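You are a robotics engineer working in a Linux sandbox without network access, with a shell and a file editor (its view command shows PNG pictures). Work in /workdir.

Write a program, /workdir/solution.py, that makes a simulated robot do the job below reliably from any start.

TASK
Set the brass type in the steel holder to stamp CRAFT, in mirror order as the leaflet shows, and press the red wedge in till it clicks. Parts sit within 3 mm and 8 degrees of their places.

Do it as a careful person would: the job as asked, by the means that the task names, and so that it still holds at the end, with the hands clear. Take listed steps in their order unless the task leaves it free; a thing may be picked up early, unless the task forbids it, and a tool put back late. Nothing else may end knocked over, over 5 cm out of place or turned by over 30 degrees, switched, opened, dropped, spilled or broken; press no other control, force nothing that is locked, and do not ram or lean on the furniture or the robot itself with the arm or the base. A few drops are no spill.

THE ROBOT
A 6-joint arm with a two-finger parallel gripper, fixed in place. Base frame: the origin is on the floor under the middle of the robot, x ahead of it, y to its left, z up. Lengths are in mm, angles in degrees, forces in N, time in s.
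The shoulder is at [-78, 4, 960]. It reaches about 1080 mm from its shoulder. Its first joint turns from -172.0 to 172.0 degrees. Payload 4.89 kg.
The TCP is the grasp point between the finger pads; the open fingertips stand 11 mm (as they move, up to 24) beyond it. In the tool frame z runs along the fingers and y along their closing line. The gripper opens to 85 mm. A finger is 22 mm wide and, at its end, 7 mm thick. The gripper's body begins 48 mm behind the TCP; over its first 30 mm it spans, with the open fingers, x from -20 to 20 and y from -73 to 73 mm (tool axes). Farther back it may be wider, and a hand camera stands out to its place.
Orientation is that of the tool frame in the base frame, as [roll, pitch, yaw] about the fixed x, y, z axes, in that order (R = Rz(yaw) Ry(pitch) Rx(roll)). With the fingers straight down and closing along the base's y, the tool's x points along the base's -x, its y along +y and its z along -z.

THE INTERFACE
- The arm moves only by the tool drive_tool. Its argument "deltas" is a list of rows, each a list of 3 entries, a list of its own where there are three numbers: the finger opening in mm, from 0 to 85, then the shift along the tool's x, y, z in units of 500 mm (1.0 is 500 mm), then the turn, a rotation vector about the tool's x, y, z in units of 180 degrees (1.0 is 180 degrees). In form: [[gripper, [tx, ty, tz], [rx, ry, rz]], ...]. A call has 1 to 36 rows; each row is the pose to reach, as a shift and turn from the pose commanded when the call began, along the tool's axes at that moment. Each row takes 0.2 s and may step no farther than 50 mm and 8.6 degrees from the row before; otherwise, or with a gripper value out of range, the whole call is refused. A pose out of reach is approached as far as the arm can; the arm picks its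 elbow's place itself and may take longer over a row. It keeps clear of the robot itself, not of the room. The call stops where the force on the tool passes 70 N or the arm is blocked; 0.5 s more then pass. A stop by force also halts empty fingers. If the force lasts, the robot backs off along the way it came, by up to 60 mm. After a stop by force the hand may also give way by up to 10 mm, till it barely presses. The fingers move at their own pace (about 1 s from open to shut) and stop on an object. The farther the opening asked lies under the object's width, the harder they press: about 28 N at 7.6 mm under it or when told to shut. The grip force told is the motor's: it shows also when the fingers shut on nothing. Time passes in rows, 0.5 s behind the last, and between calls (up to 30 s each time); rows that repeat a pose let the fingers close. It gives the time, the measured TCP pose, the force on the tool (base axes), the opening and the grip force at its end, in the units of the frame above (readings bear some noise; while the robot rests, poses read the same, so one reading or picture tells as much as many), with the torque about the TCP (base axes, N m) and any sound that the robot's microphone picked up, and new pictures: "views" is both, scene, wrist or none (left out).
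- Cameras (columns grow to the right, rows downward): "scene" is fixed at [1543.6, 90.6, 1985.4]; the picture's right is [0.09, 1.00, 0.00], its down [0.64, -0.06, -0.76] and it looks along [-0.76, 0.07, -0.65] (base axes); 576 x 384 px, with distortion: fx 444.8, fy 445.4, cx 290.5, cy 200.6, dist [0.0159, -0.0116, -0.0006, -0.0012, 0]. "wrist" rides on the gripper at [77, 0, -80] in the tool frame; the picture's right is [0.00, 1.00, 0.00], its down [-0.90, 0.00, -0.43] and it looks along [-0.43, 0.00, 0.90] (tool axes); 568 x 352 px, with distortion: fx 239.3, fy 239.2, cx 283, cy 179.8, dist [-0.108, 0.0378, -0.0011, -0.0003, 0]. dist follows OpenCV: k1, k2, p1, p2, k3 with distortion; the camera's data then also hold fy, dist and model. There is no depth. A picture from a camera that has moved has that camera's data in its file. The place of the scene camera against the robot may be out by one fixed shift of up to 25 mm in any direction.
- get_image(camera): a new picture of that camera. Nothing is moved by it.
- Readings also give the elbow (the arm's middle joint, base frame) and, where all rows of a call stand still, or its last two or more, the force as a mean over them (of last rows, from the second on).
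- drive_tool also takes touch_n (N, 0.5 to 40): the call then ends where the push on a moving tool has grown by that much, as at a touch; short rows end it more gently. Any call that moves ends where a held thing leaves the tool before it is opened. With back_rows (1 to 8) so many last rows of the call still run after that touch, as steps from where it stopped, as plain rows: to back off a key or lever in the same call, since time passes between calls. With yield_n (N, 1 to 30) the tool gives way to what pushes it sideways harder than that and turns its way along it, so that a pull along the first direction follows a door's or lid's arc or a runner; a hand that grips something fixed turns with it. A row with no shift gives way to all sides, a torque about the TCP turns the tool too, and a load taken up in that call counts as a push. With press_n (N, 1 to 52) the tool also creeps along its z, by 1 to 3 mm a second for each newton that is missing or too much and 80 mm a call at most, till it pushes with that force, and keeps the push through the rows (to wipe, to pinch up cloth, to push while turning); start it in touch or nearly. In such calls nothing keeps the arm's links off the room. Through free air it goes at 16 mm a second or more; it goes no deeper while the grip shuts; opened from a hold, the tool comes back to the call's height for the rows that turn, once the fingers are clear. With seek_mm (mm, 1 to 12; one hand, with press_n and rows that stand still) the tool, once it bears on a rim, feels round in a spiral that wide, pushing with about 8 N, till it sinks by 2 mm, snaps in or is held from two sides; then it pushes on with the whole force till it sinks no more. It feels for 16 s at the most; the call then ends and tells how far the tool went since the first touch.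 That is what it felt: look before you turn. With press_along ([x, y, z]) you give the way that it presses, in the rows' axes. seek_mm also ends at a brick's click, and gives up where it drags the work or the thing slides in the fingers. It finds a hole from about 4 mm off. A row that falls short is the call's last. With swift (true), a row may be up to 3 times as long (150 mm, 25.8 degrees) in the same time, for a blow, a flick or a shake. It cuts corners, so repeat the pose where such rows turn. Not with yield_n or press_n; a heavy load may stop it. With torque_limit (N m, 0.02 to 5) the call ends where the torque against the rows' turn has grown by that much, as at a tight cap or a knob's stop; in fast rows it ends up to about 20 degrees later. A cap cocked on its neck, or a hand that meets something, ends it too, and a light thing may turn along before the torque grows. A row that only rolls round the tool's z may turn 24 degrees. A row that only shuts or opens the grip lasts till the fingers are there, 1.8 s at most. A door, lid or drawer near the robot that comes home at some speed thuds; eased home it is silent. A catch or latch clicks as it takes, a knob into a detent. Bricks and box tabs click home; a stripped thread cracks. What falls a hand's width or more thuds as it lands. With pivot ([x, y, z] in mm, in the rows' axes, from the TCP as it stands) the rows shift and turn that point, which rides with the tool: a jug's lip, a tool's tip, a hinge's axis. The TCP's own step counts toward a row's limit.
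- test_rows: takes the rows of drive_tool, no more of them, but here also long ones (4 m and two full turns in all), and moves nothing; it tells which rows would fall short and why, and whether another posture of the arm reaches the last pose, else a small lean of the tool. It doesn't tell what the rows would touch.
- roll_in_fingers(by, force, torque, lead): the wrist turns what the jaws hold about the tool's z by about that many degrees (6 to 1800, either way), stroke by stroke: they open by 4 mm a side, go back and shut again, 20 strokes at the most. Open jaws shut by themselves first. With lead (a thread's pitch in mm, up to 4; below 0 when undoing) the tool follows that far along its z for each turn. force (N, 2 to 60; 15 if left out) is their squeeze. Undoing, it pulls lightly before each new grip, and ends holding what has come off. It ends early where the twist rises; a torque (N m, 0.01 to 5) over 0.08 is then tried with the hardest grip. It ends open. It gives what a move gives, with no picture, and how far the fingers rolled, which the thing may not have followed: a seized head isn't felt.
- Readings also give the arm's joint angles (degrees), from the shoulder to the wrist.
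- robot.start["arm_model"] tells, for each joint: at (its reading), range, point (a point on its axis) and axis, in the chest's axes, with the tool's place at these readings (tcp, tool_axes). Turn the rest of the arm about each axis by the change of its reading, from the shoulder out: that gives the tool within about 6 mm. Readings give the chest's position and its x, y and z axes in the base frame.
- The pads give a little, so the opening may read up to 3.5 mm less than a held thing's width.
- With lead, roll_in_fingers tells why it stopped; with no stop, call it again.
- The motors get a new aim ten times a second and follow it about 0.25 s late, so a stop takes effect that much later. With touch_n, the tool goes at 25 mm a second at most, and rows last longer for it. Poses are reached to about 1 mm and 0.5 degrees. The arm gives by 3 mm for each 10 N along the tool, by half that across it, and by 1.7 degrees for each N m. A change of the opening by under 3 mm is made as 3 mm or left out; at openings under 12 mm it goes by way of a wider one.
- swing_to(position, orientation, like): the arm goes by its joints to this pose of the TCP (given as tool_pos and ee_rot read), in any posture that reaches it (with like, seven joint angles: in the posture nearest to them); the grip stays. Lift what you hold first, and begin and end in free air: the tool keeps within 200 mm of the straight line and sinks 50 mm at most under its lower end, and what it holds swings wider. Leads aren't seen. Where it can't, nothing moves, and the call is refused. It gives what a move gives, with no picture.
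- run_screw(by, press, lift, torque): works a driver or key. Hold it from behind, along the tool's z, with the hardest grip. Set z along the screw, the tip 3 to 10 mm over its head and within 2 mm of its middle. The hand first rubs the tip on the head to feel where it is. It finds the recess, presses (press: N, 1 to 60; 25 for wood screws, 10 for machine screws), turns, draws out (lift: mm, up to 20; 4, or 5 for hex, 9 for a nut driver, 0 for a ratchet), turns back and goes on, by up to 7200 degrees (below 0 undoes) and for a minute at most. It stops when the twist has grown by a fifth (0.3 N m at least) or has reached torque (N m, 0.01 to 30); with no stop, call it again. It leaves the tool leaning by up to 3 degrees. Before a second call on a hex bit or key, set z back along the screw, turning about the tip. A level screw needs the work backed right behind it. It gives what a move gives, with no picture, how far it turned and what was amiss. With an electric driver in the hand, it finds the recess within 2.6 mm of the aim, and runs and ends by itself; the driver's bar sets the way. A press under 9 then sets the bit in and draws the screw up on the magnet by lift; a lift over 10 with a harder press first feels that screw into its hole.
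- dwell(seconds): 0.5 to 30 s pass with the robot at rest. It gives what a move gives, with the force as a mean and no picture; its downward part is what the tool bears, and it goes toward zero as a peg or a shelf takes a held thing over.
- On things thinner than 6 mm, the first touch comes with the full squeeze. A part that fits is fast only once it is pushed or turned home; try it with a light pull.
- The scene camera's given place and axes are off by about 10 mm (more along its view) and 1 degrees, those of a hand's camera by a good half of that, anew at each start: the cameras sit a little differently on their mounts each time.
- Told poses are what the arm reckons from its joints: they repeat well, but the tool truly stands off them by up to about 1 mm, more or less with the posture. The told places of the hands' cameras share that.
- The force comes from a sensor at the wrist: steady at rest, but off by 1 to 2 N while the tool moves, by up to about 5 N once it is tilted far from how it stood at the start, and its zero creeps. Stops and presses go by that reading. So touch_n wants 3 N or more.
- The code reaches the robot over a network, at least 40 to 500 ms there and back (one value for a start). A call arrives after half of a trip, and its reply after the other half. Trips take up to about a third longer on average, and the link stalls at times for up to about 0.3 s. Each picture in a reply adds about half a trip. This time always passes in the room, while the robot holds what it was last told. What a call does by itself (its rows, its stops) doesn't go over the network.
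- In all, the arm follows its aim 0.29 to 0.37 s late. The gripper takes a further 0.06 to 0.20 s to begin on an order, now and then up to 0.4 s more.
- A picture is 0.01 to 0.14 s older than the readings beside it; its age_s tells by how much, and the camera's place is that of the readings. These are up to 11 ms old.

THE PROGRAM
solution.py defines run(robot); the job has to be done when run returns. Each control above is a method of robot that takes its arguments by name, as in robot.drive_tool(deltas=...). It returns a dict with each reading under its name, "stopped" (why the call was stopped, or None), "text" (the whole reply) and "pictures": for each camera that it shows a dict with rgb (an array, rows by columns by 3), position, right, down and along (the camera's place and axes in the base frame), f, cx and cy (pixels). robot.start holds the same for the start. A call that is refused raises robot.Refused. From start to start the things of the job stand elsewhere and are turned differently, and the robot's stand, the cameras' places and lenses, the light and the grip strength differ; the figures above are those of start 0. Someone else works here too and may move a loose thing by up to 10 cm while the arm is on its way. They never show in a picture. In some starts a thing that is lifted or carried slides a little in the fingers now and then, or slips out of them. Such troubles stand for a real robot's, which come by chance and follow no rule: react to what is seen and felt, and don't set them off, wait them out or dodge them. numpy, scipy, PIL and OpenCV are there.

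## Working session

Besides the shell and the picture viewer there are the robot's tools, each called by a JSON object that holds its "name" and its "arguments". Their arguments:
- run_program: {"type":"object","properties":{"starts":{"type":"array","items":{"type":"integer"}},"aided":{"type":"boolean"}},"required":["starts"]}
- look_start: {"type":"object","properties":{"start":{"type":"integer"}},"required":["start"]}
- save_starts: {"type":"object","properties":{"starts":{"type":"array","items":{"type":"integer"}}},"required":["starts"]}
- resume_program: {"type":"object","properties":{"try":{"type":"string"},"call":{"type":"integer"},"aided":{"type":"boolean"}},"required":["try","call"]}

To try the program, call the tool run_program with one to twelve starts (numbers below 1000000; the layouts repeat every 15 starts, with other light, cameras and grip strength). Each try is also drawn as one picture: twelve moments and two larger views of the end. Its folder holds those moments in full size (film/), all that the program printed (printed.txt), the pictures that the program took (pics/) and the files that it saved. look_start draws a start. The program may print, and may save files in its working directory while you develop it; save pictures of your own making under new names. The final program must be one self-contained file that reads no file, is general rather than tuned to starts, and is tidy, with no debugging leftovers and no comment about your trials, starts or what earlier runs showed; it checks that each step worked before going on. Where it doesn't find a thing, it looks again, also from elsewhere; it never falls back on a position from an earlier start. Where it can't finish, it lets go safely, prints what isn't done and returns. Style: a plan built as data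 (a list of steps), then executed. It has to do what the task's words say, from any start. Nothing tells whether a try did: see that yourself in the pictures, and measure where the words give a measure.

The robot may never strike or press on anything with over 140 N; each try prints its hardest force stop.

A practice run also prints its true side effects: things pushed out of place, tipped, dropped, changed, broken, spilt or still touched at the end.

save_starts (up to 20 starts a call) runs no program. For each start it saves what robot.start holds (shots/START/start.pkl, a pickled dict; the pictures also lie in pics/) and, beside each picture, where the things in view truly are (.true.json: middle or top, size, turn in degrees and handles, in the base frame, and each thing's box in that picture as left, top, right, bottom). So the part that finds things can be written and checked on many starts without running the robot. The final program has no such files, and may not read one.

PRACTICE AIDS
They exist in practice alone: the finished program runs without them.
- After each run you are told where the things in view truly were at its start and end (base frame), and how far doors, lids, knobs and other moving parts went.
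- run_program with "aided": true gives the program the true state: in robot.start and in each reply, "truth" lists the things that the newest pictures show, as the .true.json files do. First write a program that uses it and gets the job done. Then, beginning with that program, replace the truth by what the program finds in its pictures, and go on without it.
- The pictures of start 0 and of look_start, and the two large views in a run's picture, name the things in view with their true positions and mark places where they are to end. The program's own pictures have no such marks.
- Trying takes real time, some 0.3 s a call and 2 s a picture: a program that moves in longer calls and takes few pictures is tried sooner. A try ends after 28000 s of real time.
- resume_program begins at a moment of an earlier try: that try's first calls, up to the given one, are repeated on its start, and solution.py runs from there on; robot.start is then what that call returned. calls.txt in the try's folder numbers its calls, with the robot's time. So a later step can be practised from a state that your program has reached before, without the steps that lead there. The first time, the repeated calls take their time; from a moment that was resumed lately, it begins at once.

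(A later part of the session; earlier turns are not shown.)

```bash
cd /workdir && cat dev/10_base.py dev/50_pilot.py
```

```text
"""Set the type CRAFT in the steel holder, mirrored, and lock it with the red wedge.

Lengths are in mm, angles in degrees, forces in N. A pose is a 4 x 4 matrix in the base frame.
"""
import functools
import itertools
from dataclasses import dataclass, replace

import cv2
import numpy as np
from scipy import ndimage
from scipy.optimize import least_squares
from scipy.spatial.transform import Rotation

UP = np.array([0.0, 0.0, 1.0])


class Trouble(Exception):
    """A step did not work."""


# ---------------------------------------------------------------- poses

def shift(x=0.0, y=0.0, z=0.0):
    pose = np.eye(4)
    pose[:3, 3] = x, y, z
    return pose


def turn(x=0.0, y=0.0, z=0.0):
    """The turn by this rotation vector."""
    pose = np.eye(4)
    pose[:3, :3] = cv2.Rodrigues(np.radians([float(x), float(y), float(z)]))[0]
    return pose


def nudge(six):
    return shift(*six[:3]) @ turn(*six[3:6])


def inverse(pose):
    return np.linalg.inv(pose)


def place(pose, points):
    return np.asarray(points, float) @ pose[:3, :3].T + pose[:3, 3]


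def rotvec(pose):
    return Rotation.from_matrix(pose[:3, :3]).as_rotvec(degrees=True)


def heading(vector):
    return np.degrees(np.arctan2(vector[1], vector[0]))


def bearing(angle):
    return np.array([np.cos(np.radians(angle)), np.sin(np.radians(angle)), 0.0])


def wrap(angle):
    return (angle + 180) % 360 - 180


def norm(vector):
    return float(np.linalg.norm(vector))


def tilt(pose):
    """The angle between the pose's z and the vertical."""
    return np.degrees(np.arccos(np.clip(pose[2, 2], -1, 1)))


def hanging(yaw, lean=0.0):
    """Fingers down with the camera's side towards yaw; a lean above 0 raises the camera."""
    return turn(z=yaw) @ turn(x=180) @ turn(y=lean)


def yaw_and_swing(pose):
    """Splits a tool's orientation into a yaw and a swing about the tool's own x and y."""
    x, y, z, w = Rotation.from_matrix((pose @ turn(x=180))[:3, :3]).as_quat()
    yaw = np.degrees(2 * np.arctan2(z, w))
    return yaw, rotvec(inverse(hanging(yaw)) @ pose)


def corners(low, high):
    return np.array(list(itertools.product(*zip(low, high))), float)


def lattice(block, counts):
    """Points spread evenly between the eight corners of a block."""
    shares = [np.linspace((1, 0), (0, 1), count) for count in counts]
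    return np.einsum("ia,jb,kc,abcx->ijkx", *shares, block.reshape(2, 2, 2, 3)).reshape(-1, 3)


# ---------------------------------------------------------------- the arm

OPEN = 85.0
PAD = 11.0              # half the width of a finger
ROW_MM, ROW_DEG, CALL_ROWS = 45.0, 8.0, 21


def fingertip(gap):
    """How far the fingertips stand beyond the TCP."""
    return float(np.interp(gap, [0, 22, 40, 60, OPEN], [24, 23.6, 22.2, 18.5, 11]))


def finger_blocks(gap):
    """The fingers and their links as convex blocks in the tool frame."""
    tip, pad = fingertip(gap), gap / 2
    cuts = [(tip, PAD, pad, pad + 7), (tip - 9, PAD, pad, pad + 7.5), (tip - 22, PAD, pad, pad + 15),
            (tip - 40, 12, pad, pad + 19), (tip - 48, 16, 0.8 * pad, pad + 31), (-62, 19, 0.4 * pad, 53 + pad / 2)]
    rings = [corners((-x, inner, z), (x, outer, z))[::2] for z, x, inner, outer in cuts]
    return [np.r_[a, b] * [1, side, 1] for a, b in zip(rings, rings[1:]) for side in (1, -1)]


def tool_pose(reply):
    pose = shift(*reply["tool_pos"])
    pose[:3, :3] = Rotation.from_euler("xyz", reply["ee_rot"], degrees=True).as_matrix()
    return pose


class Arm:
    """Straight moves in the base frame, and what the joints allow."""

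    def __init__(self, robot):
        self.robot = robot
        self.reply = robot.start
        self.pose = self.aim = tool_pose(robot.start)
        self.opening = OPEN
        self.sounds = []
        model = robot.start["arm_model"]
        points = np.array(model["point"]) + robot.start["chest position"]
        tcp = np.array(model["tcp"]) + robot.start["chest position"]
        side, fingers = np.array(model["axis"][1]), np.array(model["axis"][6])
        wrist = points[6] + fingers * ((points[5] - points[6]) @ fingers)
        self.foot = points[0]
        self.upper = norm(np.cross(points[3] - points[1], side))
        self.fore = norm(np.cross(points[4] - points[3], side))
        self.offset = (wrist - self.foot) @ side
        self.link = norm(wrist - points[5])
        self.hand = norm(tcp - wrist)

    @property
    def gap(self):
        return self.reply["finger_gap"]

    def outward(self, point):
        """The bearing and the distance of a point from the first joint's axis."""
        ray = np.asarray(point)[:2] - self.foot[:2]
        return heading(ray), norm(ray)

    def posture(self, pose):
        """Base, elbow, wrist and roll angles at a pose, and the middles of the wrist's housings."""
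        fingers = pose[:3, 2]
        wrist = pose[:3, 3] - self.hand * fingers
        azimuth, radius = self.outward(wrist)
        base = azimuth - np.degrees(np.arcsin(min(1.0, self.offset / radius)))
        side = bearing(base + 90)
        link = np.cross(fingers, side)
        link /= norm(link)
        knuckle = wrist - self.link * link
        span = norm(knuckle - self.offset * side - self.foot)
        bend = (span ** 2 - self.upper ** 2 - self.fore ** 2) / (2 * self.upper * self.fore)
        elbow = np.degrees(np.arccos(np.clip(bend, -1, 1)))
        roll = np.degrees(np.arctan2(link @ pose[:3, 1], -link @ pose[:3, 0]))
        swivel = np.degrees(np.arccos(np.clip(fingers @ side, -1, 1)))
        return base, elbow, swivel, roll, np.array([wrist, knuckle, knuckle - self.offset * side])

    def reaches(self, pose, least_bend=12.0, grace=0.0):
        base, elbow, swivel, roll, _ = self.posture(pose)
        return elbow >= least_bend and max(abs(base) - 160, elbow - 150, 22 - swivel, swivel - 150, abs(roll) - 170) < grace

    def within_reach(self, pose, least_bend):
        """The pose, drawn in towards the base as far as the elbow needs."""
        step = shift(*(-2 * bearing(self.outward(pose[:3, 3])[0])))
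        for _ in range(200):
            if self.posture(pose)[1] >= least_bend:
                break
            pose = step @ pose
        return pose

    def line(self, start, goal, stride=ROW_MM):
        """Poses from start to goal, turning the way round that the last joint allows."""
        (yaw0, swing0), (yaw1, swing1) = yaw_and_swing(start), yaw_and_swing(goal)
        (base0, bend0, _, roll0, _), (base1, bend1, _, roll1, _) = self.posture(start), self.posture(goal)
        expected = (base1 - base0) - (roll1 - roll0)
        spin = expected + wrap(yaw1 - yaw0 - expected)
        way = goal[:3, 3] - start[:3, 3]
        count = int(max(1, np.ceil(norm(way) / stride), np.ceil((abs(spin) + norm(swing1 - swing0)) / ROW_DEG)))
        poses = []
        for part in np.arange(1, count + 1) / count:
            pose = (shift(*(start[:3, 3] + part * way)) @ hanging(yaw0 + part * spin)
                    @ turn(*(swing0 + part * (swing1 - swing0))))
            poses.append(self.within_reach(pose, min(bend0, bend1, 25.0) - 3))
        return poses

    def follow(self, poses, opening=None, **options):
        """Drives through the poses. Returns why the arm stopped short, or None."""
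        if opening is not None:
            self.opening = float(np.clip(opening, 0, OPEN))
        rows, last = [], self.aim
        for pose in poses:
            step = inverse(last) @ pose
            count = int(max(1, np.ceil(norm(step[:3, 3]) / (ROW_MM + 3))))
            rows += [last @ nudge(np.r_[step[:3, 3], rotvec(step)] * k / count) for k in range(1, count + 1)]
            last = pose
        for first in range(0, len(rows), CALL_ROWS):
            stop = self._call(rows[first:first + CALL_ROWS], options)
            if stop:
                return stop
        return None

    def _call(self, rows, options):
        steps = [inverse(self.aim) @ row for row in rows]
        deltas = [[self.opening, (step[:3, 3] / 500).tolist(), (rotvec(step) / 180).tolist()] for step in steps]
        self.reply = self.robot.drive_tool(deltas=deltas, **options)
        self.pose = tool_pose(self.reply)
        if self.reply.get("heard"):
            self.sounds.append(str(self.reply["heard"]))
        stop = self.reply["stopped"] or ("out of reach" if "out of reach" in self.reply["text"] else None)
        if not stop:
            self.aim = rows[-1]
        elif "row's line" in stop and norm(rotvec(steps[-1])) < 0.01:
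            way = rows[-1][:3, 3] - self.aim[:3, 3]
            got = (self.pose[:3, 3] - self.aim[:3, 3]) @ way / max(way @ way, 1e-9)
            self.aim = shift(*(way * got)) @ self.aim
        else:
            self.aim = self.pose
        return stop

    def move(self, goal, stride=ROW_MM, opening=None, **options):
        poses = self.line(self.aim, goal, stride)
        return self.follow(poses + poses[-1:], opening, **options)

    def slide(self, way, stride=ROW_MM, **options):
        """Shifts the tool by a vector of the base frame."""
        count = int(max(1, np.ceil(norm(way) / stride)))
        return self.follow([shift(*(way * k / count)) @ self.aim for k in range(1, count + 1)], **options)

    def feel(self, way, force=4.0, stride=1.5):
        """Creeps along a vector. Returns whether something stopped the tool twice at the same place."""
        goal, touched = self.aim[:3, 3] + way, None
        for _ in range(5):
            stop = self.slide(goal - self.aim[:3, 3], stride, touch_n=force)
            if not stop or "force" not in stop:
                return False
            if touched is not None and abs((self.pose[:3, 3] - touched) @ way) < 0.4 * norm(way):
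                break
            touched, stride = self.pose[:3, 3], min(stride, 1.0)
        return True

    def grip(self, opening):
        self.follow([self.aim] * 2, opening)
        return self.gap


# ---------------------------------------------------------------- pictures

class View:
    """A picture, and the camera that took it. mount is the camera's error of place, shared by its views."""

    def __init__(self, picture, mount=None, tool=None, gap=OPEN):
        self.rgb = np.asarray(picture["rgb"])[..., :3].astype(np.float32)
        self.told = shift(*picture["position"])
        axes = np.array([picture["right"], picture["down"], picture["along"]]).T
        self.told[:3, :3] = Rotation.from_matrix(axes).as_matrix()
        self.focal = np.array([picture["f"], picture.get("fy", picture["f"])], float)
        self.centre = np.array([picture["cx"], picture["cy"]], float)
        self.dist = np.array(picture.get("dist", np.zeros(5)), float)
        self.mount = np.zeros(6) if mount is None else mount
        self.tool, self.gap = tool, gap

    def shine(self):
        return np.sqrt(self.rgb[..., :2].mean(-1) + 4)

    def yellow(self):
        """Polished brass is yellow, or white where it glares."""
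        return np.sqrt(np.maximum(self.rgb[..., 1] - np.minimum(self.rgb[..., 2], 180), 0) + 10)

    @property
    def pose(self):
        return self.told @ nudge(self.mount)

    @property
    def eye(self):
        return self.pose[:3, 3]

    def project(self, points, pose=None):
        pose = self.pose if pose is None else pose
        local = (np.asarray(points, float) - pose[:3, 3]) @ pose[:3, :3]
        flat = local[..., :2] / np.maximum(local[..., 2:], 1e-3)
        x, y = np.clip(flat[..., 0], -9, 9), np.clip(flat[..., 1], -9, 9)
        k1, k2, p1, p2, k3 = self.dist
        r2 = np.minimum(x * x + y * y, 3.0)
        radial = 1 + r2 * (k1 + r2 * (k2 + r2 * k3))
        bent = np.stack([x * radial + 2 * p1 * x * y + p2 * (r2 + 2 * x * x),
                         y * radial + 2 * p2 * x * y + p1 * (r2 + 2 * y * y)], -1)
        return bent * self.focal + self.centre

    def ground(self, pixels, height):
        """The points at this height that the pixels show."""
        flat = (np.asarray(pixels, float).reshape(-1, 1, 2) - self.centre) / self.focal
        flat = cv2.undistortPoints(flat, np.eye(3), self.dist).reshape(-1, 2)
        rays = np.c_[flat, np.ones(len(flat))] @ self.pose[:3, :3].T
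        return self.eye + rays * ((height - self.eye[2]) / np.minimum(rays[:, 2:], -1e-3))

    def faces(self, pose):
        """The cosine of the angle between a pose's z and the way to the camera."""
        ray = self.eye - pose[:3, 3]
        return ray @ pose[:3, 2] / norm(ray)

    def sees(self, point):
        return sample(cv2.erode(self.shown(), np.ones((25, 25))), self.project([point]))[0] > 0.5

    def shown(self, blocks=()):
        """1 where the picture shows the room, 0 at its border, on the hand and on these convex blocks."""
        mask = np.zeros(self.rgb.shape[:2], np.uint8)
        mask[3:-3, 3:-3] = 1
        hand = [] if self.tool is None else [place(self.tool, block) for block in finger_blocks(self.gap)]
        for block in hand + list(blocks):
            cv2.fillConvexPoly(mask, cv2.convexHull(np.int32(self.project(block))), 0)
        return np.float32(mask)


# ---------------------------------------------------------------- moving among the things

HOUSING = 66.0          # the radius of the wrist's housings
CROSSING = 42.0         # the hand and its load cross the bench above this height
HOVER = 55.0


@functools.lru_cache(maxsize=None)
def hand_points(gap):
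    """Points on the hand in the tool frame, and the room that each wants beyond that of the fingers."""
    fingers = np.concatenate([lattice(block, (3, 4, 2)) for block in finger_blocks(gap)])
    body = [min(-0.54 * z, 52) * bearing(angle) + z * UP for angle in range(0, 360, 20) for z in range(-78, -200, -17)]
    bulk = np.r_[body, lattice(corners((55, -22, -120), (100, 22, -66)), (4, 4, 4))]
    return np.r_[fingers, bulk], np.r_[np.zeros(len(fingers)), np.full(len(bulk), 5.0)]


class Pilot:
    """Moves the hand, and the part that it holds, clear of the things on the bench."""

    def __init__(self, arm):
        self.arm = arm
        self.bench = None
        self.held = None
        self.grasp = None
        self.failures = []

    @property
    def load(self):
        """The pose of the held part."""
        return self.arm.pose @ inverse(self.grasp.pose)

    def clearance(self, pose, gap, part=None, crossing=False):
        """The least room round the hand at a pose. The part that it is to take or to carry is no obstacle."""
        points, extra = hand_points(round(gap))
        load = place(inverse(self.grasp.pose), lattice(part.box, (4, 4, 4))) if crossing and part else np.zeros((0, 3))
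        points = np.r_[place(pose, np.r_[points, load]), self.arm.posture(pose)[4]]
        extra = np.r_[extra, np.zeros(len(load)), [HOUSING] * 3]
        above = points[:, 2] - extra - self.bench.height - crossing * CROSSING
        return min((self.bench.room(points, part) - extra).min(), 4 * above.min())

    def cost(self, pose, gap, part):
        """How awkward it is to work at a pose; infinite where the hand can't get there."""
        if not self.arm.reaches(pose):
            return np.inf
        clearance = self.clearance(pose, gap, part)
        if clearance < 1:
            return np.inf
        _, bend, swivel, roll, _ = self.arm.posture(pose)
        failed = sum(norm(pose[:3, 3] - other[:3, 3]) < 8 and norm(rotvec(inverse(pose) @ other)) < 20
                     for other in self.failures)
        return (0.12 * max(0, 35 - bend) + 0.04 * max(0, abs(swivel - 90) - 30) + 0.02 * max(0, abs(roll) - 110)
                + 0.06 * max(0, 13 - clearance) ** 2 + 5 * failed)

    def raised(self, pose, lift):
        return self.arm.within_reach(shift(z=max(lift, 0)) @ pose, min(self.arm.posture(pose)[1], 14))

    def route(self, goal, gaps):
        """The corners of the lowest clear way up, over and down to the goal."""
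        arm, start = self.arm, self.arm.aim
        for least, top in itertools.product((6, 1), np.arange(min(start[2, 3], goal[2, 3]), self.bench.height + 330, 12)):
            ends = [arm.within_reach(self.raised(pose, top - pose[2, 3]), 11) for pose in (start, goal)]
            plumb = [arm.within_reach(shift(*pose[:3, 3]) @ hanging(yaw_and_swing(pose)[0]), 20) for pose in ends]
            for way in (ends, [ends[0], *plumb, ends[1]]):
                poses = itertools.chain(way[:1], *(arm.line(a, b, 10) for a, b in zip(way, way[1:])))
                if all(arm.reaches(pose, 8, 3) and self.clearance(pose, gap, self.held, True) >= least
                       for pose in poses for gap in gaps):
                    return way
        raise Trouble("there is no clear way")

    def travel(self, goal, opening=None):
        opening = None if self.held else opening
        way = self.route(goal, {round(self.arm.gap), round(self.arm.gap if opening is None else opening)})
        self.go(way[0])
        for pose in way[1:]:
            self.go(pose, opening)
        self.go(goal)

    def go(self, goal, opening=None):
        """A straight move through free air."""
        step = inverse(self.arm.aim) @ goal
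        if norm(step[:3, 3]) + norm(rotvec(step)) > 0.05 or opening not in (None, self.arm.opening):
            self.check(self.arm.move(goal, 30 if self.held else ROW_MM, opening))

    def approach(self, goal):
        """A slow straight move that ends at a touch."""
        for _ in range(2):
            stop = self.arm.follow(self.arm.line(self.arm.aim, goal, 5), touch_n=6.0)
            if not stop:
                break
            self.check()
        else:
            self.failures.append(goal)
        self.check(stop)

    def settle(self, goal):
        """Takes out the arm's small error of place."""
        error = goal[:3, 3] - self.arm.pose[:3, 3]
        if 0.3 < norm(error) < 4:
            self.go(shift(*error) @ self.arm.aim)

    def feel(self, way, force=4.0, stride=1.2):
        touched = self.arm.feel(way, force, stride)
        self.check()
        return touched

    def rise(self, lift=HOVER):
        self.go(self.raised(self.arm.aim, lift))

    def check(self, stop=None):
        """Raises Trouble where the held part is gone or the arm has stopped short."""
        if self.held and (self.arm.gap < min(self.held.size) - 4 or "left the tool" in self.arm.reply["text"]):
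            part, self.held = self.held, None
            part.pose, part.sure = part.resting(self.arm.pose @ inverse(self.grasp.pose), self.bench.height), False
            raise Trouble(f"{part.name} slipped out of the fingers")
        if stop:
            raise Trouble(stop)
```

```bash
cd /workdir && cat dev/52_hand.py
```

```text
# ---------------------------------------------------------------- taking hold and letting go

LEANS = (0, 7, -7, 14, -14, 22, -22)
STEEP_LEANS = (30, -30, 38, -38, 46, -46, 55, -55)
TIPPINGS = ((-30, 60), (60, -30))
SPREAD = 12.0           # how much wider than a part the fingers open
REGRASP = 9.0           # the cost of setting a part down and taking it anew


@dataclass
class Grasp:
    pose: np.ndarray    # of the tool, in the part's frame
    width: float
    cost: float
    lean: float         # of the tool when it sets the part down
    rough: bool = False     # whether it takes no more than what sticks out


def make_grasp(part, quarter, lean, ahead, lift, lean_down):
    """Fingers on two sides of a part, their lowest corner lift above its foot, their tips ahead of its middle."""
    length, width, height = np.abs(quarter[:3, :3].T) @ part.size
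    tips = shift(ahead, 0, lift - height / 2 + PAD * abs(np.sin(np.radians(lean)))) @ hanging(0, lean)
    side = place(inverse(tips), lattice(corners((-length / 2, 0, -height / 2), (length / 2, 0, height / 2)), (12, 1, 12)))
    covered = length * height * np.mean((np.abs(side[:, 0]) < PAD) & (side[:, 2] < 0))
    cost = 0.1 * min(abs(lean), 30) + 0.03 * max(0, 150 - covered) + 0.2 * max(0, 22 - width)
    return Grasp(quarter @ tips @ shift(z=-fingertip(width)), width, cost, lean_down)


def setting_grasps(part):
    """Grasps of an upright part that keep the fingers above the holder and behind the part's leading face."""
    lift = SLOT_DEPTH + (6.0 if part.name == WEDGE else 1.5)
    grasps = []
    for side, lean in itertools.product((1, -1), LEANS):
        slope = max(0, -side * np.tan(np.radians(lean))) * (TYPE_HEIGHT - lift)
        ahead = side * (part.size[0] / 2 - 1.5 - PAD * np.cos(np.radians(lean)) - slope)
        grasps.append(make_grasp(part, turn(z=90 - 90 * side), lean, ahead, lift, lean))
    return grasps


def carrying_grasps(part, pose):
    return [make_grasp(part, quarter, lean, ahead, share * np.abs(quarter[:3, 2]) @ part.size, lean)
            for quarter in part.quarters(pose) for lean in (*LEANS, *STEEP_LEANS)
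            for ahead in (0, 5, -5) for share in (0.25, 0.55)]


def tipping_grasps(part, pose):
    """Grasps from which a quarter turn about the fingers' closing line brings the part's top further up."""
    grasps = []
    for quarter, (lean, lean_down), lift in itertools.product(part.quarters(pose), TIPPINGS, (2.5, 6.0)):
        half = np.abs(quarter[:3, 0]) @ part.size / 2
        rising = -np.sign(lean)
        if rising * quarter[2, 0] > quarter[2, 2] + 0.5:
            ahead = rising * max(0, 2.5 + PAD * abs(np.sin(np.radians(lean_down))) - half)
            grasps.append(make_grasp(part, quarter, lean, ahead, lift, lean_down))
    return grasps


def plucking_grasps(part, pose):
    """Grasps of what sticks out of a part that lies askew, or low in the slot or between other things."""
    points, grasps = place(pose, lattice(part.box, (12, 12, 12))), []
    level = pose[:3, np.abs(pose[2, :3]).argmin()]
    for yaw, lean, ahead, depth in itertools.product(range(0, 360, 90), LEANS, (0, 5, -5, 10, -10), np.arange(2.3, 23)):
        height = points[:, 2].max() - depth + PAD * abs(np.sin(np.radians(lean)))
        tips = shift(*pose[:2, 3], height) @ turn(z=heading(level) + yaw) @ shift(ahead) @ hanging(0, lean)
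        x, y, z = place(inverse(tips), points).T
        between = y[(np.abs(x) < PAD) & (z < 0)]
        if len(between) > 40 and np.ptp(between) > np.ptp(y) - 3:
            cost = 0.1 * abs(lean) + 60 * max(0, 0.4 - len(between) / len(points)) + 0.3 * max(0, np.ptp(y) - 24)
            grasps.append(Grasp(inverse(pose) @ tips @ shift(z=-fingertip(np.ptp(y))), np.ptp(y), cost, lean, True))
    return grasps


class Hand:
    """Picks parts up the right way round, setting them down in between where one grasp won't do."""

    def __init__(self, pilot, eye):
        self.pilot, self.eye, self.arm = pilot, eye, pilot.arm

    @property
    def bench(self):
        return self.pilot.bench

    def ranked(self, part, pose, grasps):
        """The grasps that can be made with the part at this pose, each with its cost, the best first."""
        costs = [grasp.cost + self.pilot.cost(pose @ grasp.pose, grasp.width + SPREAD, part) for grasp in grasps]
        return [(costs[k], grasps[k]) for k in np.argsort(costs)
                if costs[k] < np.inf and self.pilot.clearance(pose @ grasps[k].pose, grasps[k].width, part) > 0.5]

    def fitting(self, part, goals):
        """The best grasps with which the part can be brought to all these poses. The wedge goes in either way round."""
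        grasps = []
        for grasp in setting_grasps(part):
            cost = grasp.cost + max(self.pilot.cost(goal @ grasp.pose, grasp.width + SPREAD, part) for goal in goals)
            if cost < np.inf:
                grasps.append(replace(grasp, cost=cost))
        if not grasps:
            raise Trouble(f"the place of {part.name} is out of reach")
        return sorted(grasps, key=lambda grasp: grasp.cost)[:8]

    def direct(self, part, pose, fitting):
        """The cost, the grasp and the part's pose for taking it straight to the holder."""
        turns = (0, 180) if part.name == WEDGE else (0,)
        options = [(cost, grasp, pose @ turn(z=yaw)) for yaw in turns if tilt(pose) < 25
                   for cost, grasp in self.ranked(part, pose @ turn(z=yaw), fitting)]
        return min(options, key=lambda option: option[0], default=(np.inf, None, pose))

    def outlook(self, part, pose, fitting):
        """What it will still cost to get the part to the holder from this pose."""
        if tilt(pose) < 45:
            return self.direct(part, pose, fitting[:3])[0]
        ranked = self.ranked(part, pose, tipping_grasps(part, pose))
        return (REGRASP + 4) * round(tilt(pose) / 90) + (ranked[0][0] if ranked else np.inf)

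    def resting_place(self, part, grasp, fitting):
        """The cost and the pose of the best place to set the part down from this grasp."""
        options = [(np.inf, None)]
        for (rank, spot), yaw in itertools.product(enumerate(self.bench.spots(part)), range(0, 360, 30)):
            pose = hanging(yaw, grasp.lean) @ inverse(grasp.pose)
            pose = part.resting(shift(*(spot - pose[:3, 3])) @ pose, self.bench.height)
            cost = 0.3 * rank + self.pilot.cost(pose @ grasp.pose, grasp.width + SPREAD, part)
            if cost < min(options, key=lambda option: option[0])[0]:
                options.append((cost + min(self.outlook(part, pose, fitting), 50), pose))
        return min(options, key=lambda option: option[0])

    def transfer(self, part, fitting):
        """The cost of the best way to set the part down elsewhere, and the grasp for it."""
        options = [(np.inf, None)]
        for kind, worth in ((tipping_grasps, 0), (carrying_grasps, 0), (plucking_grasps, 45)):
            if min(cost for cost, _ in options) > worth:
                for cost, grasp in self.ranked(part, part.pose, kind(part, part.pose))[:3]:
                    options.append((cost + REGRASP + self.resting_place(part, grasp, fitting)[0], grasp))
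        return min(options, key=lambda option: option[0])

    def fetch(self, part, goals):
        """Ends with the part in the hand, in a grasp that suits these poses."""
        for _ in range(8):
            if not part.sure:
                self.eye.locate(part)
            fitting = self.fitting(part, goals)
            cost, grasp, part.pose = self.direct(part, part.pose, fitting)
            detour, other = self.transfer(part, fitting) if cost > REGRASP + fitting[0].cost else (np.inf, None)
            if min(cost, detour) == np.inf:
                raise Trouble(f"the fingers can't get at {part.name}")
            if cost <= detour:
                if self.pick(part, grasp):
                    return
            elif self.pick(part, other):
                self.set_aside(fitting)
        raise Trouble(f"{part.name} can't be taken the right way round")

    def pick(self, part, grasp):
        """Lifts the part. Returns False where the pictures on the way call for a new plan."""
        pilot, opening = self.pilot, grasp.width + SPREAD
        goal = part.pose @ grasp.pose
        pilot.travel(pilot.raised(goal, HOVER), opening)
        for _ in range(3):
            view = self.eye.snap()
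            self.eye.refresh(view, part)
            pose = self.eye.refit(part, view, part.pose)
            if pose is None or norm((pose - part.pose)[:3, 3]) > 5:
                if part.missed is None or norm(part.missed - part.pose[:3, 3]) > 3:
                    part.missed, part.sure = part.pose[:3, 3], False
                    return False
                pose = part.pose    # a closer look has found it here all the same
            part.pose, goal = pose, pose @ grasp.pose
            if pilot.cost(goal, opening, part) == np.inf:
                return False
            if norm((goal - self.arm.pose)[:3, 3]) < 1.2:
                break
            pilot.approach(goal)
        part.sure = False
        if grasp.rough and pilot.feel(-2.5 * UP, 3.0, 0.6):
            pilot.go(shift(z=0.7) @ self.arm.aim)
        if not (min(part.size) if grasp.rough else grasp.width) - 3.5 < self.arm.grip(0) < grasp.width + 2.5:
            pilot.failures.append(goal)
            self.arm.grip(opening)
            raise Trouble(f"the fingers did not close on {part.name} as they should")
        miss = (inverse(goal) @ self.arm.pose)[:3, 3] * [1, 0, 1]
        pilot.held, pilot.grasp = part, replace(grasp, pose=grasp.pose @ shift(*miss))
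        pilot.rise(CROSSING + 4)
        return True

    def check_hold(self, view):
        """Measures how the held part sits in the fingers: how far a letter has slid down, or the wedge ahead."""
        pilot, part = self.pilot, self.pilot.held
        slack = (2, 0.5, 0, 0, 0, 0) if part.name == WEDGE else (0, 0.5, 3, 0, 0, 0)
        pose = self.eye.refit(part, view, part.pose, slack, heading(view.tool[:3, 0]))
        if pose is None or norm((pose - part.pose)[:3, 3]) > 8:
            raise Trouble(f"{part.name} has shifted in the fingers")
        part.pose, pilot.grasp = pose, replace(pilot.grasp, pose=inverse(pose) @ view.tool)

    def set_aside(self, fitting):
        """Sets the held part down on a clear piece of the bench."""
        pilot, part, grasp = self.pilot, self.pilot.held, self.pilot.grasp
        for _ in range(3):
            pose = self.resting_place(part, grasp, fitting)[1]
            if pose is None:
                raise Trouble(f"there is no place to set {part.name} down")
            pilot.travel(pilot.raised(pose @ grasp.pose, HOVER))
            self.eye.refresh(self.eye.snap())
            clear = self.bench.room(pose[None, :3, 3], part)[0] > 22
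            if clear and pilot.cost(pose @ grasp.pose, grasp.width + SPREAD, part) < np.inf:
                break
        pilot.approach(shift(z=9) @ pose @ grasp.pose)
        if not pilot.feel(-18 * UP):
            pilot.failures.append(pose @ grasp.pose)
            raise Trouble(f"{part.name} found no rest on the bench")
        self.release()

    def release(self):
        """Opens the fingers and rises clear."""
        pilot, part = self.pilot, self.pilot.held
        part.pose, part.sure, pilot.held = pilot.load, False, None
        self.arm.grip(pilot.grasp.width + SPREAD)
        pilot.approach(pilot.raised(self.arm.aim, 20))
        pilot.rise(HOVER - 20)
```

```bash
cd /workdir && cat dev/53_job.py
```

```text
# ---------------------------------------------------------------- the job

END = SLOT_LENGTH / 2 - 8.2     # how far from the slot's middle the wedge stands at an end
SHOULDER = (SLOT_LENGTH + HOLDER[0]) / 4    # the middle of the top beyond the slot's end
RUN_UP = 6.0                    # a letter goes in this far short of its place and is slid home


def seat(letter):
    """Where along the slot the middle of a letter belongs."""
    before = WORD[:WORD.index(letter)]
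    return SLOT_LENGTH / 2 - sum(TYPE_WIDTH[other] for other in before) - TYPE_WIDTH[letter] / 2


class Job:
    """The steps of the plan. Each raises Trouble unless it has seen or felt that it worked."""

    def __init__(self, robot):
        self.arm = Arm(robot)
        self.pilot = Pilot(self.arm)
        self.eye = Eye(robot, self.pilot)
        self.hand = Hand(self.pilot, self.eye)
        self.done = set()
        self.locked = False

    @property
    def bench(self):
        return self.pilot.bench

    def in_slot(self, part, x, lift=0.0):
        """The pose of a part that stands in the slot at x, or so far above its floor."""
        return self.bench.holder @ shift(x, 0, part.size[2] / 2 - SLOT_DEPTH + lift)

    def slot_place(self, part, pose):
        """Where the part's foot is: along the slot, across it, and above its floor."""
        x, y, _ = place(inverse(self.bench.holder), pose[:3, 3])
        return np.array([x, y, part.foot(pose) - self.bench.holder[2, 3] + SLOT_DEPTH])

    def to_floor(self):
        """How far the held part is above the slot's floor."""
        return self.slot_place(self.pilot.held, self.pilot.load)[2]

    def survey(self):
        self.eye.survey()

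    def find_catch(self):
        """Only one end of the slot has the catch for the wedge. It does not show, but the wedge stands higher on it."""
        wedge, pilot = self.bench.parts[WEDGE], self.pilot
        self.hand.fetch(wedge, [self.in_slot(wedge, side * END, 6) for side in (1, -1)])
        steps = []
        for side in (1, -1):
            self.lower(side * (END - 7))
            floor, along = self.arm.pose[2, 3], side * self.bench.holder[:3, 0]
            pilot.go(shift(z=2.5) @ self.arm.aim)
            if not pilot.feel(16 * along, 3.0, 0.6):
                raise Trouble("the wedge did not meet the slot's end")
            pilot.go(shift(*(-0.3 * along)) @ self.arm.aim)
            if not pilot.feel(-5 * UP, 3.0, 0.5):
                raise Trouble("the wedge did not meet the slot's floor")
            steps.append(self.arm.pose[2, 3] - floor)
            pilot.go(shift(*(-2 * along)) @ self.arm.aim)
            pilot.approach(pilot.raised(self.arm.aim, 14))
        if not (0.7 < max(steps) < 2.0 and abs(min(steps)) < 0.5):
            raise Trouble("the two ends of the slot could not be told apart")
        if steps[0] > steps[1]:
            self.bench.holder = self.bench.holder @ turn(z=180)

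    def put_by(self):
        if part := self.pilot.held:
            self.hand.set_aside(self.hand.fitting(part, [self.in_slot(part, 0, 30)]))

    def set_letter(self, letter):
        part, pilot = self.bench.parts[letter], self.pilot
        self.clear_slot(part)
        self.hand.fetch(part, [self.in_slot(part, seat(letter) - RUN_UP, 8)])
        self.lower(seat(letter) - RUN_UP)
        pilot.go(shift(z=1.0) @ self.arm.aim)
        for force in (3.0, 5.5):    # rubbing on the slot's side can pass for the first touch
            short = seat(letter) - self.slot_place(part, pilot.load)[0]
            if short > 2 and not pilot.feel((short + 7) * self.bench.holder[:3, 0], force, 0.6):
                raise Trouble(f"{letter} did not meet what it is to stand against")
        pilot.feel(-4 * UP, 3.0, 0.6)
        self.hand.release()
        self.bench.seated.append(part)
        self.check_row(self.eye.snap())

    def put_wedge(self):
        wedge, last = self.bench.parts[WEDGE], self.bench.parts[WORD[-1]]
        self.clear_slot(wedge)
        self.hand.fetch(wedge, [self.in_slot(wedge, x, 16) for x in (-END, -SHOULDER)])
        self.gauge()
        self.arm.sounds.clear()
        row_end = self.slot_place(last, last.pose)[0] - last.size[0] / 2
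        self.lower((row_end - SLOT_LENGTH / 2) / 2 - 0.9, True)
        self.hand.release()
        self.bench.seated.append(wedge)
        self.check_row()

    def press_wedge(self):
        pilot = self.pilot
        for force in (30.0, 40.0):
            self.hover(lambda: pilot.raised(self.pressing_pose(), 40))
            pose = self.pressing_pose()
            pilot.travel(pilot.raised(pose, 30))
            pilot.approach(shift(z=7) @ pose)
            pilot.settle(shift(z=7) @ pose)
            self.arm.slide(-(10 + 0.4 * force) * UP, 1.5, touch_n=force)
            self.locked = any(word in sound for sound in self.arm.sounds for word in ("snap", "click"))
            pilot.rise(40)
            if self.locked:
                return
            self.check_row()
        raise Trouble("the wedge did not click")

    def pressing_pose(self):
        """The shut fingertips on the middle of the wedge's head."""
        wedge, holder = self.bench.parts[WEDGE], self.bench.holder
        head = self.in_slot(wedge, -END) @ shift(z=wedge.size[2] / 2)
        options = []
        for yaw, lean in itertools.product(range(0, 360, 90), LEANS):
            pose = head @ hanging(yaw, lean) @ shift(PAD * np.sign(lean), 0, -fingertip(0))
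            options.append((0.3 * abs(lean) + (yaw != 180) + self.pilot.cost(shift(z=4) @ pose, 0, wedge), pose))
        cost, pose = min(options, key=lambda option: option[0])
        if cost == np.inf:
            raise Trouble("the wedge is out of reach")
        return pose

    def gauge(self):
        """Touches the held part down on the holder's top, to learn how deep it sits in the fingers."""
        pilot, part = self.pilot, self.pilot.held
        self.hover(lambda: pilot.raised(self.in_slot(part, -END) @ pilot.grasp.pose, 42))
        pilot.approach(self.in_slot(part, -SHOULDER, SLOT_DEPTH + 7) @ pilot.grasp.pose)
        if not pilot.feel(-14 * UP, 3.0, 0.6):
            raise Trouble(f"{part.name} did not meet the holder's top")
        higher = SLOT_DEPTH - self.to_floor()
        pilot.grasp = replace(pilot.grasp, pose=shift(z=-higher) @ pilot.grasp.pose)
        pilot.rise(20)

    def lower(self, x, tight=False):
        """Lowers the held part to the floor of the slot, at x; where it lands on something, a little beside."""
        pilot, part = self.pilot, self.pilot.held
        for miss in ((0, 0), (0, 0.9), (0, -0.9), (1.2, 0), (0, 1.8), (0, -1.8)):
            self.hand.check_hold(self.hover(lambda: pilot.raised(self.in_slot(part, x) @ pilot.grasp.pose, 42)))
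            goal = self.in_slot(part, x, SLOT_DEPTH + 3) @ shift(*miss) @ pilot.grasp.pose
            pilot.go(pilot.raised(goal, 14))
            pilot.settle(pilot.raised(goal, 14))
            touched = pilot.feel(goal[:3, 3] - self.arm.pose[:3, 3], 4.0, 2.5)
            if not touched:
                pilot.settle(goal)
                touched = pilot.feel(-11 * UP, 4.0, 1.2) or pilot.feel(-9 * UP, 3.0, 0.6)
            if tight and 3 < self.to_floor() < SLOT_DEPTH + 1:    # from here its taper guides it
                pilot.feel(-(self.to_floor() + 3) * UP, 9.0, 0.8)
            height = self.to_floor()
            if touched and height < SLOT_DEPTH / 2:
                return
            pilot.approach(pilot.raised(self.arm.aim, 14))
            if height > SLOT_DEPTH + 5:
                break
        raise Trouble(f"{part.name} does not go into the slot")

    def hover(self, where):
        """Takes the shut hand to a place over the holder, and makes sure that it is there. Returns the picture."""
        stayed = False
        for _ in range(3):
            self.pilot.travel(where(), 0)
            view = self.eye.snap()
            if self.eye.confirm_holder(view) or stayed:
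                return view
            stayed = self.eye.holder_stayed()
        raise Trouble("the holder does not stay put")

    def clear_slot(self, coming):
        """Takes out whatever has got into the free part of the slot, from the wedge's end on."""
        for part in sorted(self.bench.loose(), key=lambda part: self.slot_place(part, part.pose)[0]):
            if part is not coming and self.bench.on_holder(part.pose[:3, 3]):
                self.take_off(part)

    def uncover_row(self):
        """Takes away a dropped part that has come to lie on the holder, where it may hide the letters."""
        for part in sorted(self.bench.loose(), key=lambda part: part.foot(part.pose)):
            if not part.sure and norm((part.pose - self.bench.holder)[:2, 3]) < 100:
                self.eye.locate(part)
                if self.slot_place(part, part.pose)[2] > SLOT_DEPTH / 2:
                    self.take_off(part)

    def take_off(self, part):
        self.hand.fetch(part, [self.in_slot(part, 0, 30)])
        self.put_by()

    def check_row(self, view=None):
        if astray := self.review(view):
            raise Trouble(f"{astray[0].name} is not in its place")

    def review(self, view=None):
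        """The first part that doesn't stand where it was set, and all after it. They are to be set anew."""
        bench, faults = self.bench, None
        for distance in (150, 170, 190):
            view = view or self.eye.look(bench.holder[:3, 3], heading(bench.holder[:3, 0]), 0, distance, 8, 105)
            if view and (self.eye.confirm_holder(view) or self.eye.holder_stayed()):
                faults = [k for k, part in enumerate(bench.seated) if not self.stands(part, view)]
                if not faults:
                    return []
            view = None
        if faults is None:
            raise Trouble("the row is not to be seen")
        astray = bench.seated[faults[0]:]
        if not self.locked:
            del bench.seated[faults[0]:]
            self.done -= {step for step in PLAN if step.part in [part.name for part in astray]}
            for part in astray:
                part.sure = False
        return astray

    def stands(self, part, view):
        expected = self.in_slot(part, -END, 0.6) if part.name == WEDGE else self.in_slot(part, seat(part.name))
        pose = self.eye.refit(part, view, expected)
        if pose is not None:
            error = inverse(expected) @ pose
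            if norm(error[:3, 3]) < 2.5 and norm(rotvec(error)) < 6:
                part.pose = pose
                return True
        return False

    def recover(self):
        """After a step has failed: gets the hand empty and clear, and looks the holder and the row over."""
        if self.bench is None or self.bench.holder is None:
            return
        self.withdraw()
        self.put_by()
        self.eye.locate_holder()
        if self.bench.seated:
            self.uncover_row()
            self.review()

    def withdraw(self):
        lift = self.bench.height + 110 - self.arm.aim[2, 3]
        self.arm.follow(self.arm.line(self.arm.aim, self.pilot.raised(self.arm.aim, lift), 8))
        self.pilot.go(self.arm.within_reach(self.arm.aim, 25))
        self.pilot.check()

    def let_go(self):
        """Where the job is given up: sets down what is still held, right where it is."""
        if self.pilot.held:
            self.pilot.feel((self.bench.height - self.arm.aim[2, 3]) * UP, 4.0, 2.5)
            self.hand.release()
        if self.bench:
            self.withdraw()


@dataclass(frozen=True)
class Step:
    says: str
    action: object
    arguments: tuple = ()
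    part: str = None


PLAN = [
    Step("find the type, the wedge and the holder", Job.survey),
    Step("feel which end of the slot takes the wedge", Job.find_catch),
    Step("stand the wedge aside", Job.put_by),
    *[Step(f"set {letter}", Job.set_letter, (letter,), letter) for letter in WORD],
    Step("put the wedge in", Job.put_wedge, (), WEDGE),
    Step("press the wedge till it clicks", Job.press_wedge, (), WEDGE),
    Step("look the work over", Job.check_row),
]
TROUBLES = 30


def attempt(robot, says, action, *arguments):
    """Runs an action. Returns whether it worked, and says why not. A fit to a useless picture raises ValueError."""
    try:
        action(*arguments)
    except (Trouble, robot.Refused, ValueError) as trouble:
        print(f"Could not {says}: {trouble}.")
        return False
    return True


def run(robot):
    job, troubles = Job(robot), 0
    while troubles < TROUBLES and (steps := [step for step in PLAN if step not in job.done]):
        if attempt(robot, steps[0].says, steps[0].action, job, *steps[0].arguments):
            job.done.add(steps[0])
        else:
            troubles += 1
            if not any(attempt(robot, "free the hand", job.recover) for _ in range(3)) and job.pilot.held:
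                break
    undone = [step.says for step in PLAN if step not in job.done]
    if undone:
        attempt(robot, "let go", job.let_go)
    print("Not done: " + "; ".join(undone) + "." if undone else f"{WORD} is set and the wedge has clicked.")
```

```bash
cd /workdir && cat dev/51_eye.py
```

```text
# ---------------------------------------------------------------- finding the things

CALIBRATION_VIEWS = [(-135, 0, 150, 0), (-45, 20, 150, 0), (45, 0, 150, 0), (135, 20, 150, 0),
                     (90, -15, 200, 20), (0, 0, 220, 15), (-90, -15, 200, 20)]
PERCHES = (0, 18, 36)   # a dropped letter may stand on the bench, on the holder or on the row


def middle_of(parts):
    return np.mean([part.pose[:3, 3] for part in parts], 0)


def views_of(pairs):
    return list(dict.fromkeys(itertools.chain(*pairs)))


class Eye:
    """Keeps the model of the bench up to date with the camera on the hand."""

    def __init__(self, robot, pilot):
        self.robot, self.pilot, self.arm = robot, pilot, pilot.arm
        self.lens = inverse(self.arm.pose) @ View(robot.start["pictures"]["wrist"]).told
        self.mount = np.zeros(6)

    @property
    def bench(self):
        return self.pilot.bench

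    def snap(self):
        view = View(self.robot.get_image(camera="wrist")["pictures"]["wrist"], self.mount, gap=self.arm.gap)
        view.tool = self.arm.pose = view.told @ inverse(self.lens)
        if self.pilot.held:
            self.pilot.held.pose = self.pilot.load
        return view

    def look(self, target, yaw=None, lean=0, distance=170, high=10, play=30):
        """A picture of a point, so many degrees above the middle, from about this side; None if there is no such place."""
        if yaw is None:
            yaw, play = yaw_and_swing(self.arm.aim)[0], 180
        gap = self.arm.gap if self.pilot.held else OPEN
        changes = itertools.product(range(-play, play + 1, 15), (0, -12, 12, -24, 24), (0, 40))
        for spin, tip, back in sorted(changes, key=lambda change: np.abs(change) @ (1, 3, 2)):
            hand = hanging(yaw + spin, lean + tip)
            camera = hand @ self.lens @ turn(x=high)
            pose = shift(*(target - (distance + back) * camera[:3, 2] - camera[:3, 3])) @ hand
            if self.arm.reaches(pose, 20) and self.pilot.clearance(pose, gap, self.pilot.held, True) > 8:
                self.pilot.travel(pose, OPEN)
                return self.snap()
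        return None

    def overviews(self, point):
        """Sets of pictures from higher up: first round a point, then round all the bench."""
        inward = self.arm.outward(self.bench.middle)[0] + 180
        ring = [self.bench.middle + 150 * bearing(inward + angle) for angle in range(45, 360, 90)]
        for targets in ([point], ring):
            views = [self.look(target, inward + side, 10, 260, 8, 60) for side in (70, -70) for target in targets]
            yield [view for view in views if view]

    # The first survey

    def survey(self):
        """Finds the bench with the type on it, measures the camera's place, and notes where everything lies."""
        areas = likely_areas(View(self.robot.get_image(camera="scene")["pictures"]["scene"]), self.arm)
        azimuth = self.arm.outward(tool_pose(self.robot.start)[:3, 3])[0]
        around = [self.arm.foot * [1, 1, 0] + 750 * bearing(azimuth + side) + USUAL_HEIGHT * UP for side in (0, 40, -40)]
        for area in areas[:1] + around + areas[1:]:
            pairs = self.sweep(area)
            letters = self.chart(pairs, [], area) if pairs else []
            if 0 < len(letters) < 4:
                pairs += self.sweep(middle_of(letters))
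                letters = self.chart(pairs, [], middle_of(letters))
            if len(letters) > 1:
                break
        else:
            raise Trouble("the type is not to be seen")
        close, height = self.calibrate(letters)
        self.chart(pairs, close, middle_of(letters), height)
        views = views_of(pairs)
        self.locate_holder(views)
        wedge = self.bench.parts[WEDGE]
        for point in self.leads(wedge, views, self.bench.middle)[:1]:
            wedge.pose = shift(*point) @ turn(y=90)

    def sweep(self, area):
        """Pairs of pictures from high up, to both sides of a point. The camera leads, to see what lies ahead."""
        azimuth, radius = self.arm.outward(area)
        middle = self.arm.foot * [1, 1, 0] + np.clip(radius, 600, 740) * bearing(azimuth) + (USUAL_HEIGHT + 250) * UP
        self.pilot.go(self.arm.within_reach(shift(z=max(0, middle[2] - self.arm.aim[2, 3])) @ self.arm.aim, 25), 0)
        while abs(spin := azimuth - self.arm.outward(self.arm.aim[:3, 3])[0]) > 45:
            self.pilot.go(shift(*self.arm.foot) @ turn(z=30 * np.sign(spin)) @ shift(*-self.arm.foot) @ self.arm.aim)
        pairs = []
        for side in (90, -90):
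            views, tall = [], np.zeros((0, 3))
            for offset in (-40, 40, 120, 200):
                station = middle + offset * bearing(azimuth + side)
                pose = self.arm.within_reach(shift(*station) @ hanging(azimuth + side, 10), 25)
                if not self.arm.reaches(pose) or (np.linalg.norm((tall - station)[:, :2], axis=1) < 110).sum() > 100:
                    break
                self.pilot.go(pose)
                views.append(self.snap())
                if len(views) > 1:
                    points = relief(*views[-2:])
                    tall = points[points[:, 2] > middle[2] - 60]
            pairs += zip(views, views[1:])
        return pairs

    def chart(self, pairs, close, middle, height=None):
        """Builds the model of the bench from the pictures. Returns the letters of the word that they show."""
        points, views = np.concatenate([relief(*pair) for pair in pairs]), views_of(pairs) + close
        if height is None:
            near = np.exp(-((points - middle)[:, :2] ** 2).sum(1) / 170 ** 2)
            counts, heights = np.histogram(points[:, 2], USUAL_HEIGHT + np.arange(-200, 150, 4), weights=near)
            height = heights[ndimage.gaussian_filter1d(np.float32(counts), 2).argmax()]
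        self.pilot.bench = bench = Bench(np.r_[middle[:2], height], height, points, self.arm.foot)
        seen = [(view, *fit) for view in views for fit in find_letters(view, height + TYPE_HEIGHT)
                if not bench.is_print(fit[1][:3, 3])]
        for _, letter, near, _ in seen:
            same = [(view, pose, match) for view, name, pose, match in seen
                    if name == letter and norm((pose - near)[:3, 3]) < 35]
            pose, miss = triangulate(same)
            if len(same) > 1 and miss < 18 and abs(pose[2, 3] - height) < 50:
                part = bench.parts[letter]
                part.sure = miss < 5 and abs(part.foot(pose) - height) < 5
                part.pose = part.resting(pose, height) if part.sure else pose
                bench.adopt(part.pose, part.size)
        bench.chart()
        return [bench.parts[letter] for letter in WORD if bench.parts[letter].pose is not None]

    def calibrate(self, letters):
        """Looks at the letters from all round and fits the camera's place. Returns the views and the bench's height."""
        for part in sorted(letters, key=lambda part: abs(self.arm.outward(part.pose[:3, 3])[1] - 680)):
            face = (part.pose @ FACE)[:3, 3]
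            inward = self.arm.outward(face)[0] + 180
            views = [view for yaw, *stance in CALIBRATION_VIEWS if (view := self.look(face, inward + yaw, *stance))]
            height, scatter = face[2], np.inf
            for least in (0.78, 0.86):
                sightings = [(view, letter, view.project((pose @ FACE)[:3, 3])) for view in views
                             for letter, pose, _ in find_letters(view, height, least=least)
                             if letter in WORD and not self.bench.is_print(pose[:3, 3])]
                if len(views) >= 5 and len(sightings) >= 10:
                    height, scatter = fit_mount(sightings, height)
            if scatter < 0.7:
                return views, height - TYPE_HEIGHT
            self.mount[:] = 0
        raise Trouble("the pictures of the type do not agree")

    # The holder

    def locate_holder(self, views=()):
        """Measures the holder where it was, else wherever these or wider pictures show something like it."""
        bench, old = self.bench, self.bench.holder
        if old is not None and self.measure_holder(old):
            return
        for views in itertools.chain([views], self.overviews(bench.middle if old is None else old[:3, 3])):
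            for pose in find_holders(views, bench.height + HOLDER[2], Grid(bench.middle, 400, 2.0)) if views else []:
                backwards = old is not None and pose[:3, 0] @ old[:3, 0] < 0
                if not bench.is_print(pose[:3, 3]) and self.measure_holder(pose @ turn(z=180 * backwards)):
                    return
        raise Trouble("the holder is not to be seen")

    def measure_holder(self, pose):
        """Looks at the holder near this pose from both ends and notes its place. Returns whether it is there."""
        views = [self.look(pose[:3, 3], heading(pose[:3, 0]) + end, 0, 175, 12) for end in (0, 180)]
        views = [view for view in views if view] or [self.look(pose[:3, 3])]
        if views[0] is None:
            return False
        pose, share = fit_holder(views, pose, self.bench.screens())
        if share > 0.5:
            self.bench.move_holder(pose)
            self.bench.adopt(pose @ shift(z=-HOLDER[2] / 2), HOLDER)
            self.bench.chart()
        return share > 0.5

    def confirm_holder(self, view):
        """Whether a picture shows the holder in its place. Its long edges, which show best, are fitted anew."""
        pose, share = fit_holder([view], self.bench.holder, self.bench.screens(), (3, 2, 1.25), (0, 2, 0, 0, 0, 2))
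        if share > 0.42:
            self.bench.move_holder(pose)
        return share > 0.42

    def holder_stayed(self):
        """Measures the holder anew. Returns whether it is still in its place."""
        old = self.bench.holder
        self.locate_holder()
        change = inverse(old) @ self.bench.holder
        return norm(change[:3, 3]) < 2 and norm(rotvec(change)) < 2

    # The loose parts

    def leads(self, part, views, near):
        """Points where the pictures show something like the part, the likeliest first."""
        bench, points = self.bench, []
        for view in views:
            points += [(point, 1) for point in blobs(view, part, bench.height + 10, bench.screens(part))]
            if part.name != WEDGE:
                points += [(pose[:3, 3], 4) for rise in PERCHES
                           for letter, pose, _ in find_letters(view, bench.height + TYPE_HEIGHT + rise) if letter == part.name]
        points = [(point, weight) for point, weight in points if norm(point - bench.middle) < 500 and not bench.is_print(point)]
        ranks = [norm(point - near) - 60 * min(4, sum(w for p, w in points if norm(p - point) < 20)) for point, _ in points]
        chosen = []
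        for k in np.argsort(ranks):
            if all(norm(points[k][0] - point) > 25 for point in chosen):
                chosen.append(points[k][0])
        return chosen

    def locate(self, part):
        """Finds out where and how the part lies: where it was, else wherever wider pictures lead."""
        last = self.bench.middle if part.pose is None else part.pose[:3, 3]
        if part.pose is not None and self.examine(part, last):
            return
        for views in self.overviews(np.r_[last[:2], self.bench.height]):
            for view in views:
                self.refresh(view, part)
            if any(self.examine(part, point) for point in self.leads(part, views, last)[:4]):
                return
        raise Trouble(f"{part.name} is not to be seen")

    def examine(self, part, point):
        """Looks for the part near a point, from several sides, and notes its pose. Returns whether it is there."""
        bench, glyphs, patches, yaw = self.bench, [], [], None
        for spin in (0, 120, -120):
            view = self.look(point) if yaw is None else self.look(point, yaw + spin, play=45)
            if view is None:
                continue
            if yaw is None:
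                yaw = yaw_and_swing(view.tool)[0]
            fits = [fit for rise in PERCHES if part.name != WEDGE
                    for fit in find_letters(view, bench.height + TYPE_HEIGHT + rise, point, 50, 0.78) if fit[0] == part.name]
            near = [p for p in blobs(view, part, point[2], bench.screens(part)) if norm(p - point) < 45]
            if fits:
                glyphs.append((view, *max(fits, key=lambda fit: fit[2])[1:]))
            if near:
                patches.append((view, min(near, key=lambda p: norm(p - point))))
            if glyphs or patches:
                point = glyphs[-1][1][:3, 3] if glyphs else patches[-1][1]
            elif spin:
                return False
        pose = self.read_glyph(part, glyphs) if len(glyphs) > 1 else None
        if pose is None and len(patches) > 1:
            pose = self.read_outline(part, *map(list, zip(*patches)))
        if pose is None:
            return False
        part.pose, part.sure = part.steadied(pose, max(bench.height, bench.rim(pose[:3, 3]) - SLOT_DEPTH)), True
        bench.adopt(part.pose, part.size)
        bench.chart()
        return True

    def read_glyph(self, part, glyphs):
        """The pose of a letter whose glyph shows in several pictures, or None."""
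        pose, miss = triangulate(glyphs)
        pose, match = fit_letter([view for view, _, _ in glyphs], part.name, pose, FREE)
        return pose if miss < 4 and match > 0.85 else None

    def read_outline(self, part, views, points):
        """The pose of a part from its outline in these pictures and in low ones of its sides, or None."""
        middle, miss = crossing(views, points)
        if miss > 10 or not -5 < middle[2] - self.bench.height < 70:
            return None
        part.pose = guess_pose([self.outline(part, view, middle) for view in views], middle)
        middle = part.pose[:3, 3]
        sides = [self.look(middle, heading((part.pose @ quarter)[:3, 0]), -18, 125, 0, 15)
                 for quarter in part.quarters(part.pose)]
        views += [view for view in sides if view]
        misfits = [self.outline(part, view, middle) for view in views]
        pose = guess_pose(misfits, middle)
        pose, misfit = fit_outline(misfits, pose if part.name == WEDGE else turn_to_glyph(views, part.name, pose), FREE)
        return pose if misfit < 0.2 else None

    def outline(self, part, view, middle):
        hidden = () if part is self.pilot.held else (self.bench.screens(part), self.bench.rim(middle))
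        return outline_misfit(view, part, middle, *hidden)

    def refit(self, part, view, pose, slack=LEVEL, yaw=0.0):
        """The part's pose in a picture, near the expected one, or None if it isn't there."""
        if part.shows_glyph(pose, view):
            pose, match = fit_letter([view], part.name, pose, slack, yaw)
            return pose if match > (0.7 if part is self.pilot.held else 0.8) else None     # the fingers cast shade
        pose, misfit = fit_outline([self.outline(part, view, pose[:3, 3])], pose, slack, yaw)
        return pose if misfit < 0.2 else None

    def refresh(self, view, without=None):
        """Notes the loose parts that a picture shows away from where they were."""
        bench = self.bench
        found = [(bench.parts[letter], pose) for letter, pose, _ in find_letters(view, bench.height + TYPE_HEIGHT, least=0.9)]
        wedge = bench.parts[WEDGE]
        if wedge.pose is not None and view.sees(wedge.pose[:3, 3]):
            last = wedge.pose[:3, 3]
            points = sorted(blobs(view, wedge, last[2]), key=lambda point: norm(point - last))
            found += [(wedge, shift(*(point - last)) @ wedge.pose) for point in points[:1] if norm(point - last) < 130]
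        for part, pose in found:
            moved = part.pose is None or norm((pose - part.pose)[:2, 3]) > 22
            if moved and part not in (without, self.pilot.held, *bench.seated) and not bench.is_print(pose[:3, 3]):
                if sample(view.shown(bench.screens(part)), view.project([(pose @ FACE)[:3, 3]]))[0] > 0.5:
                    part.pose, part.sure = pose, False
```

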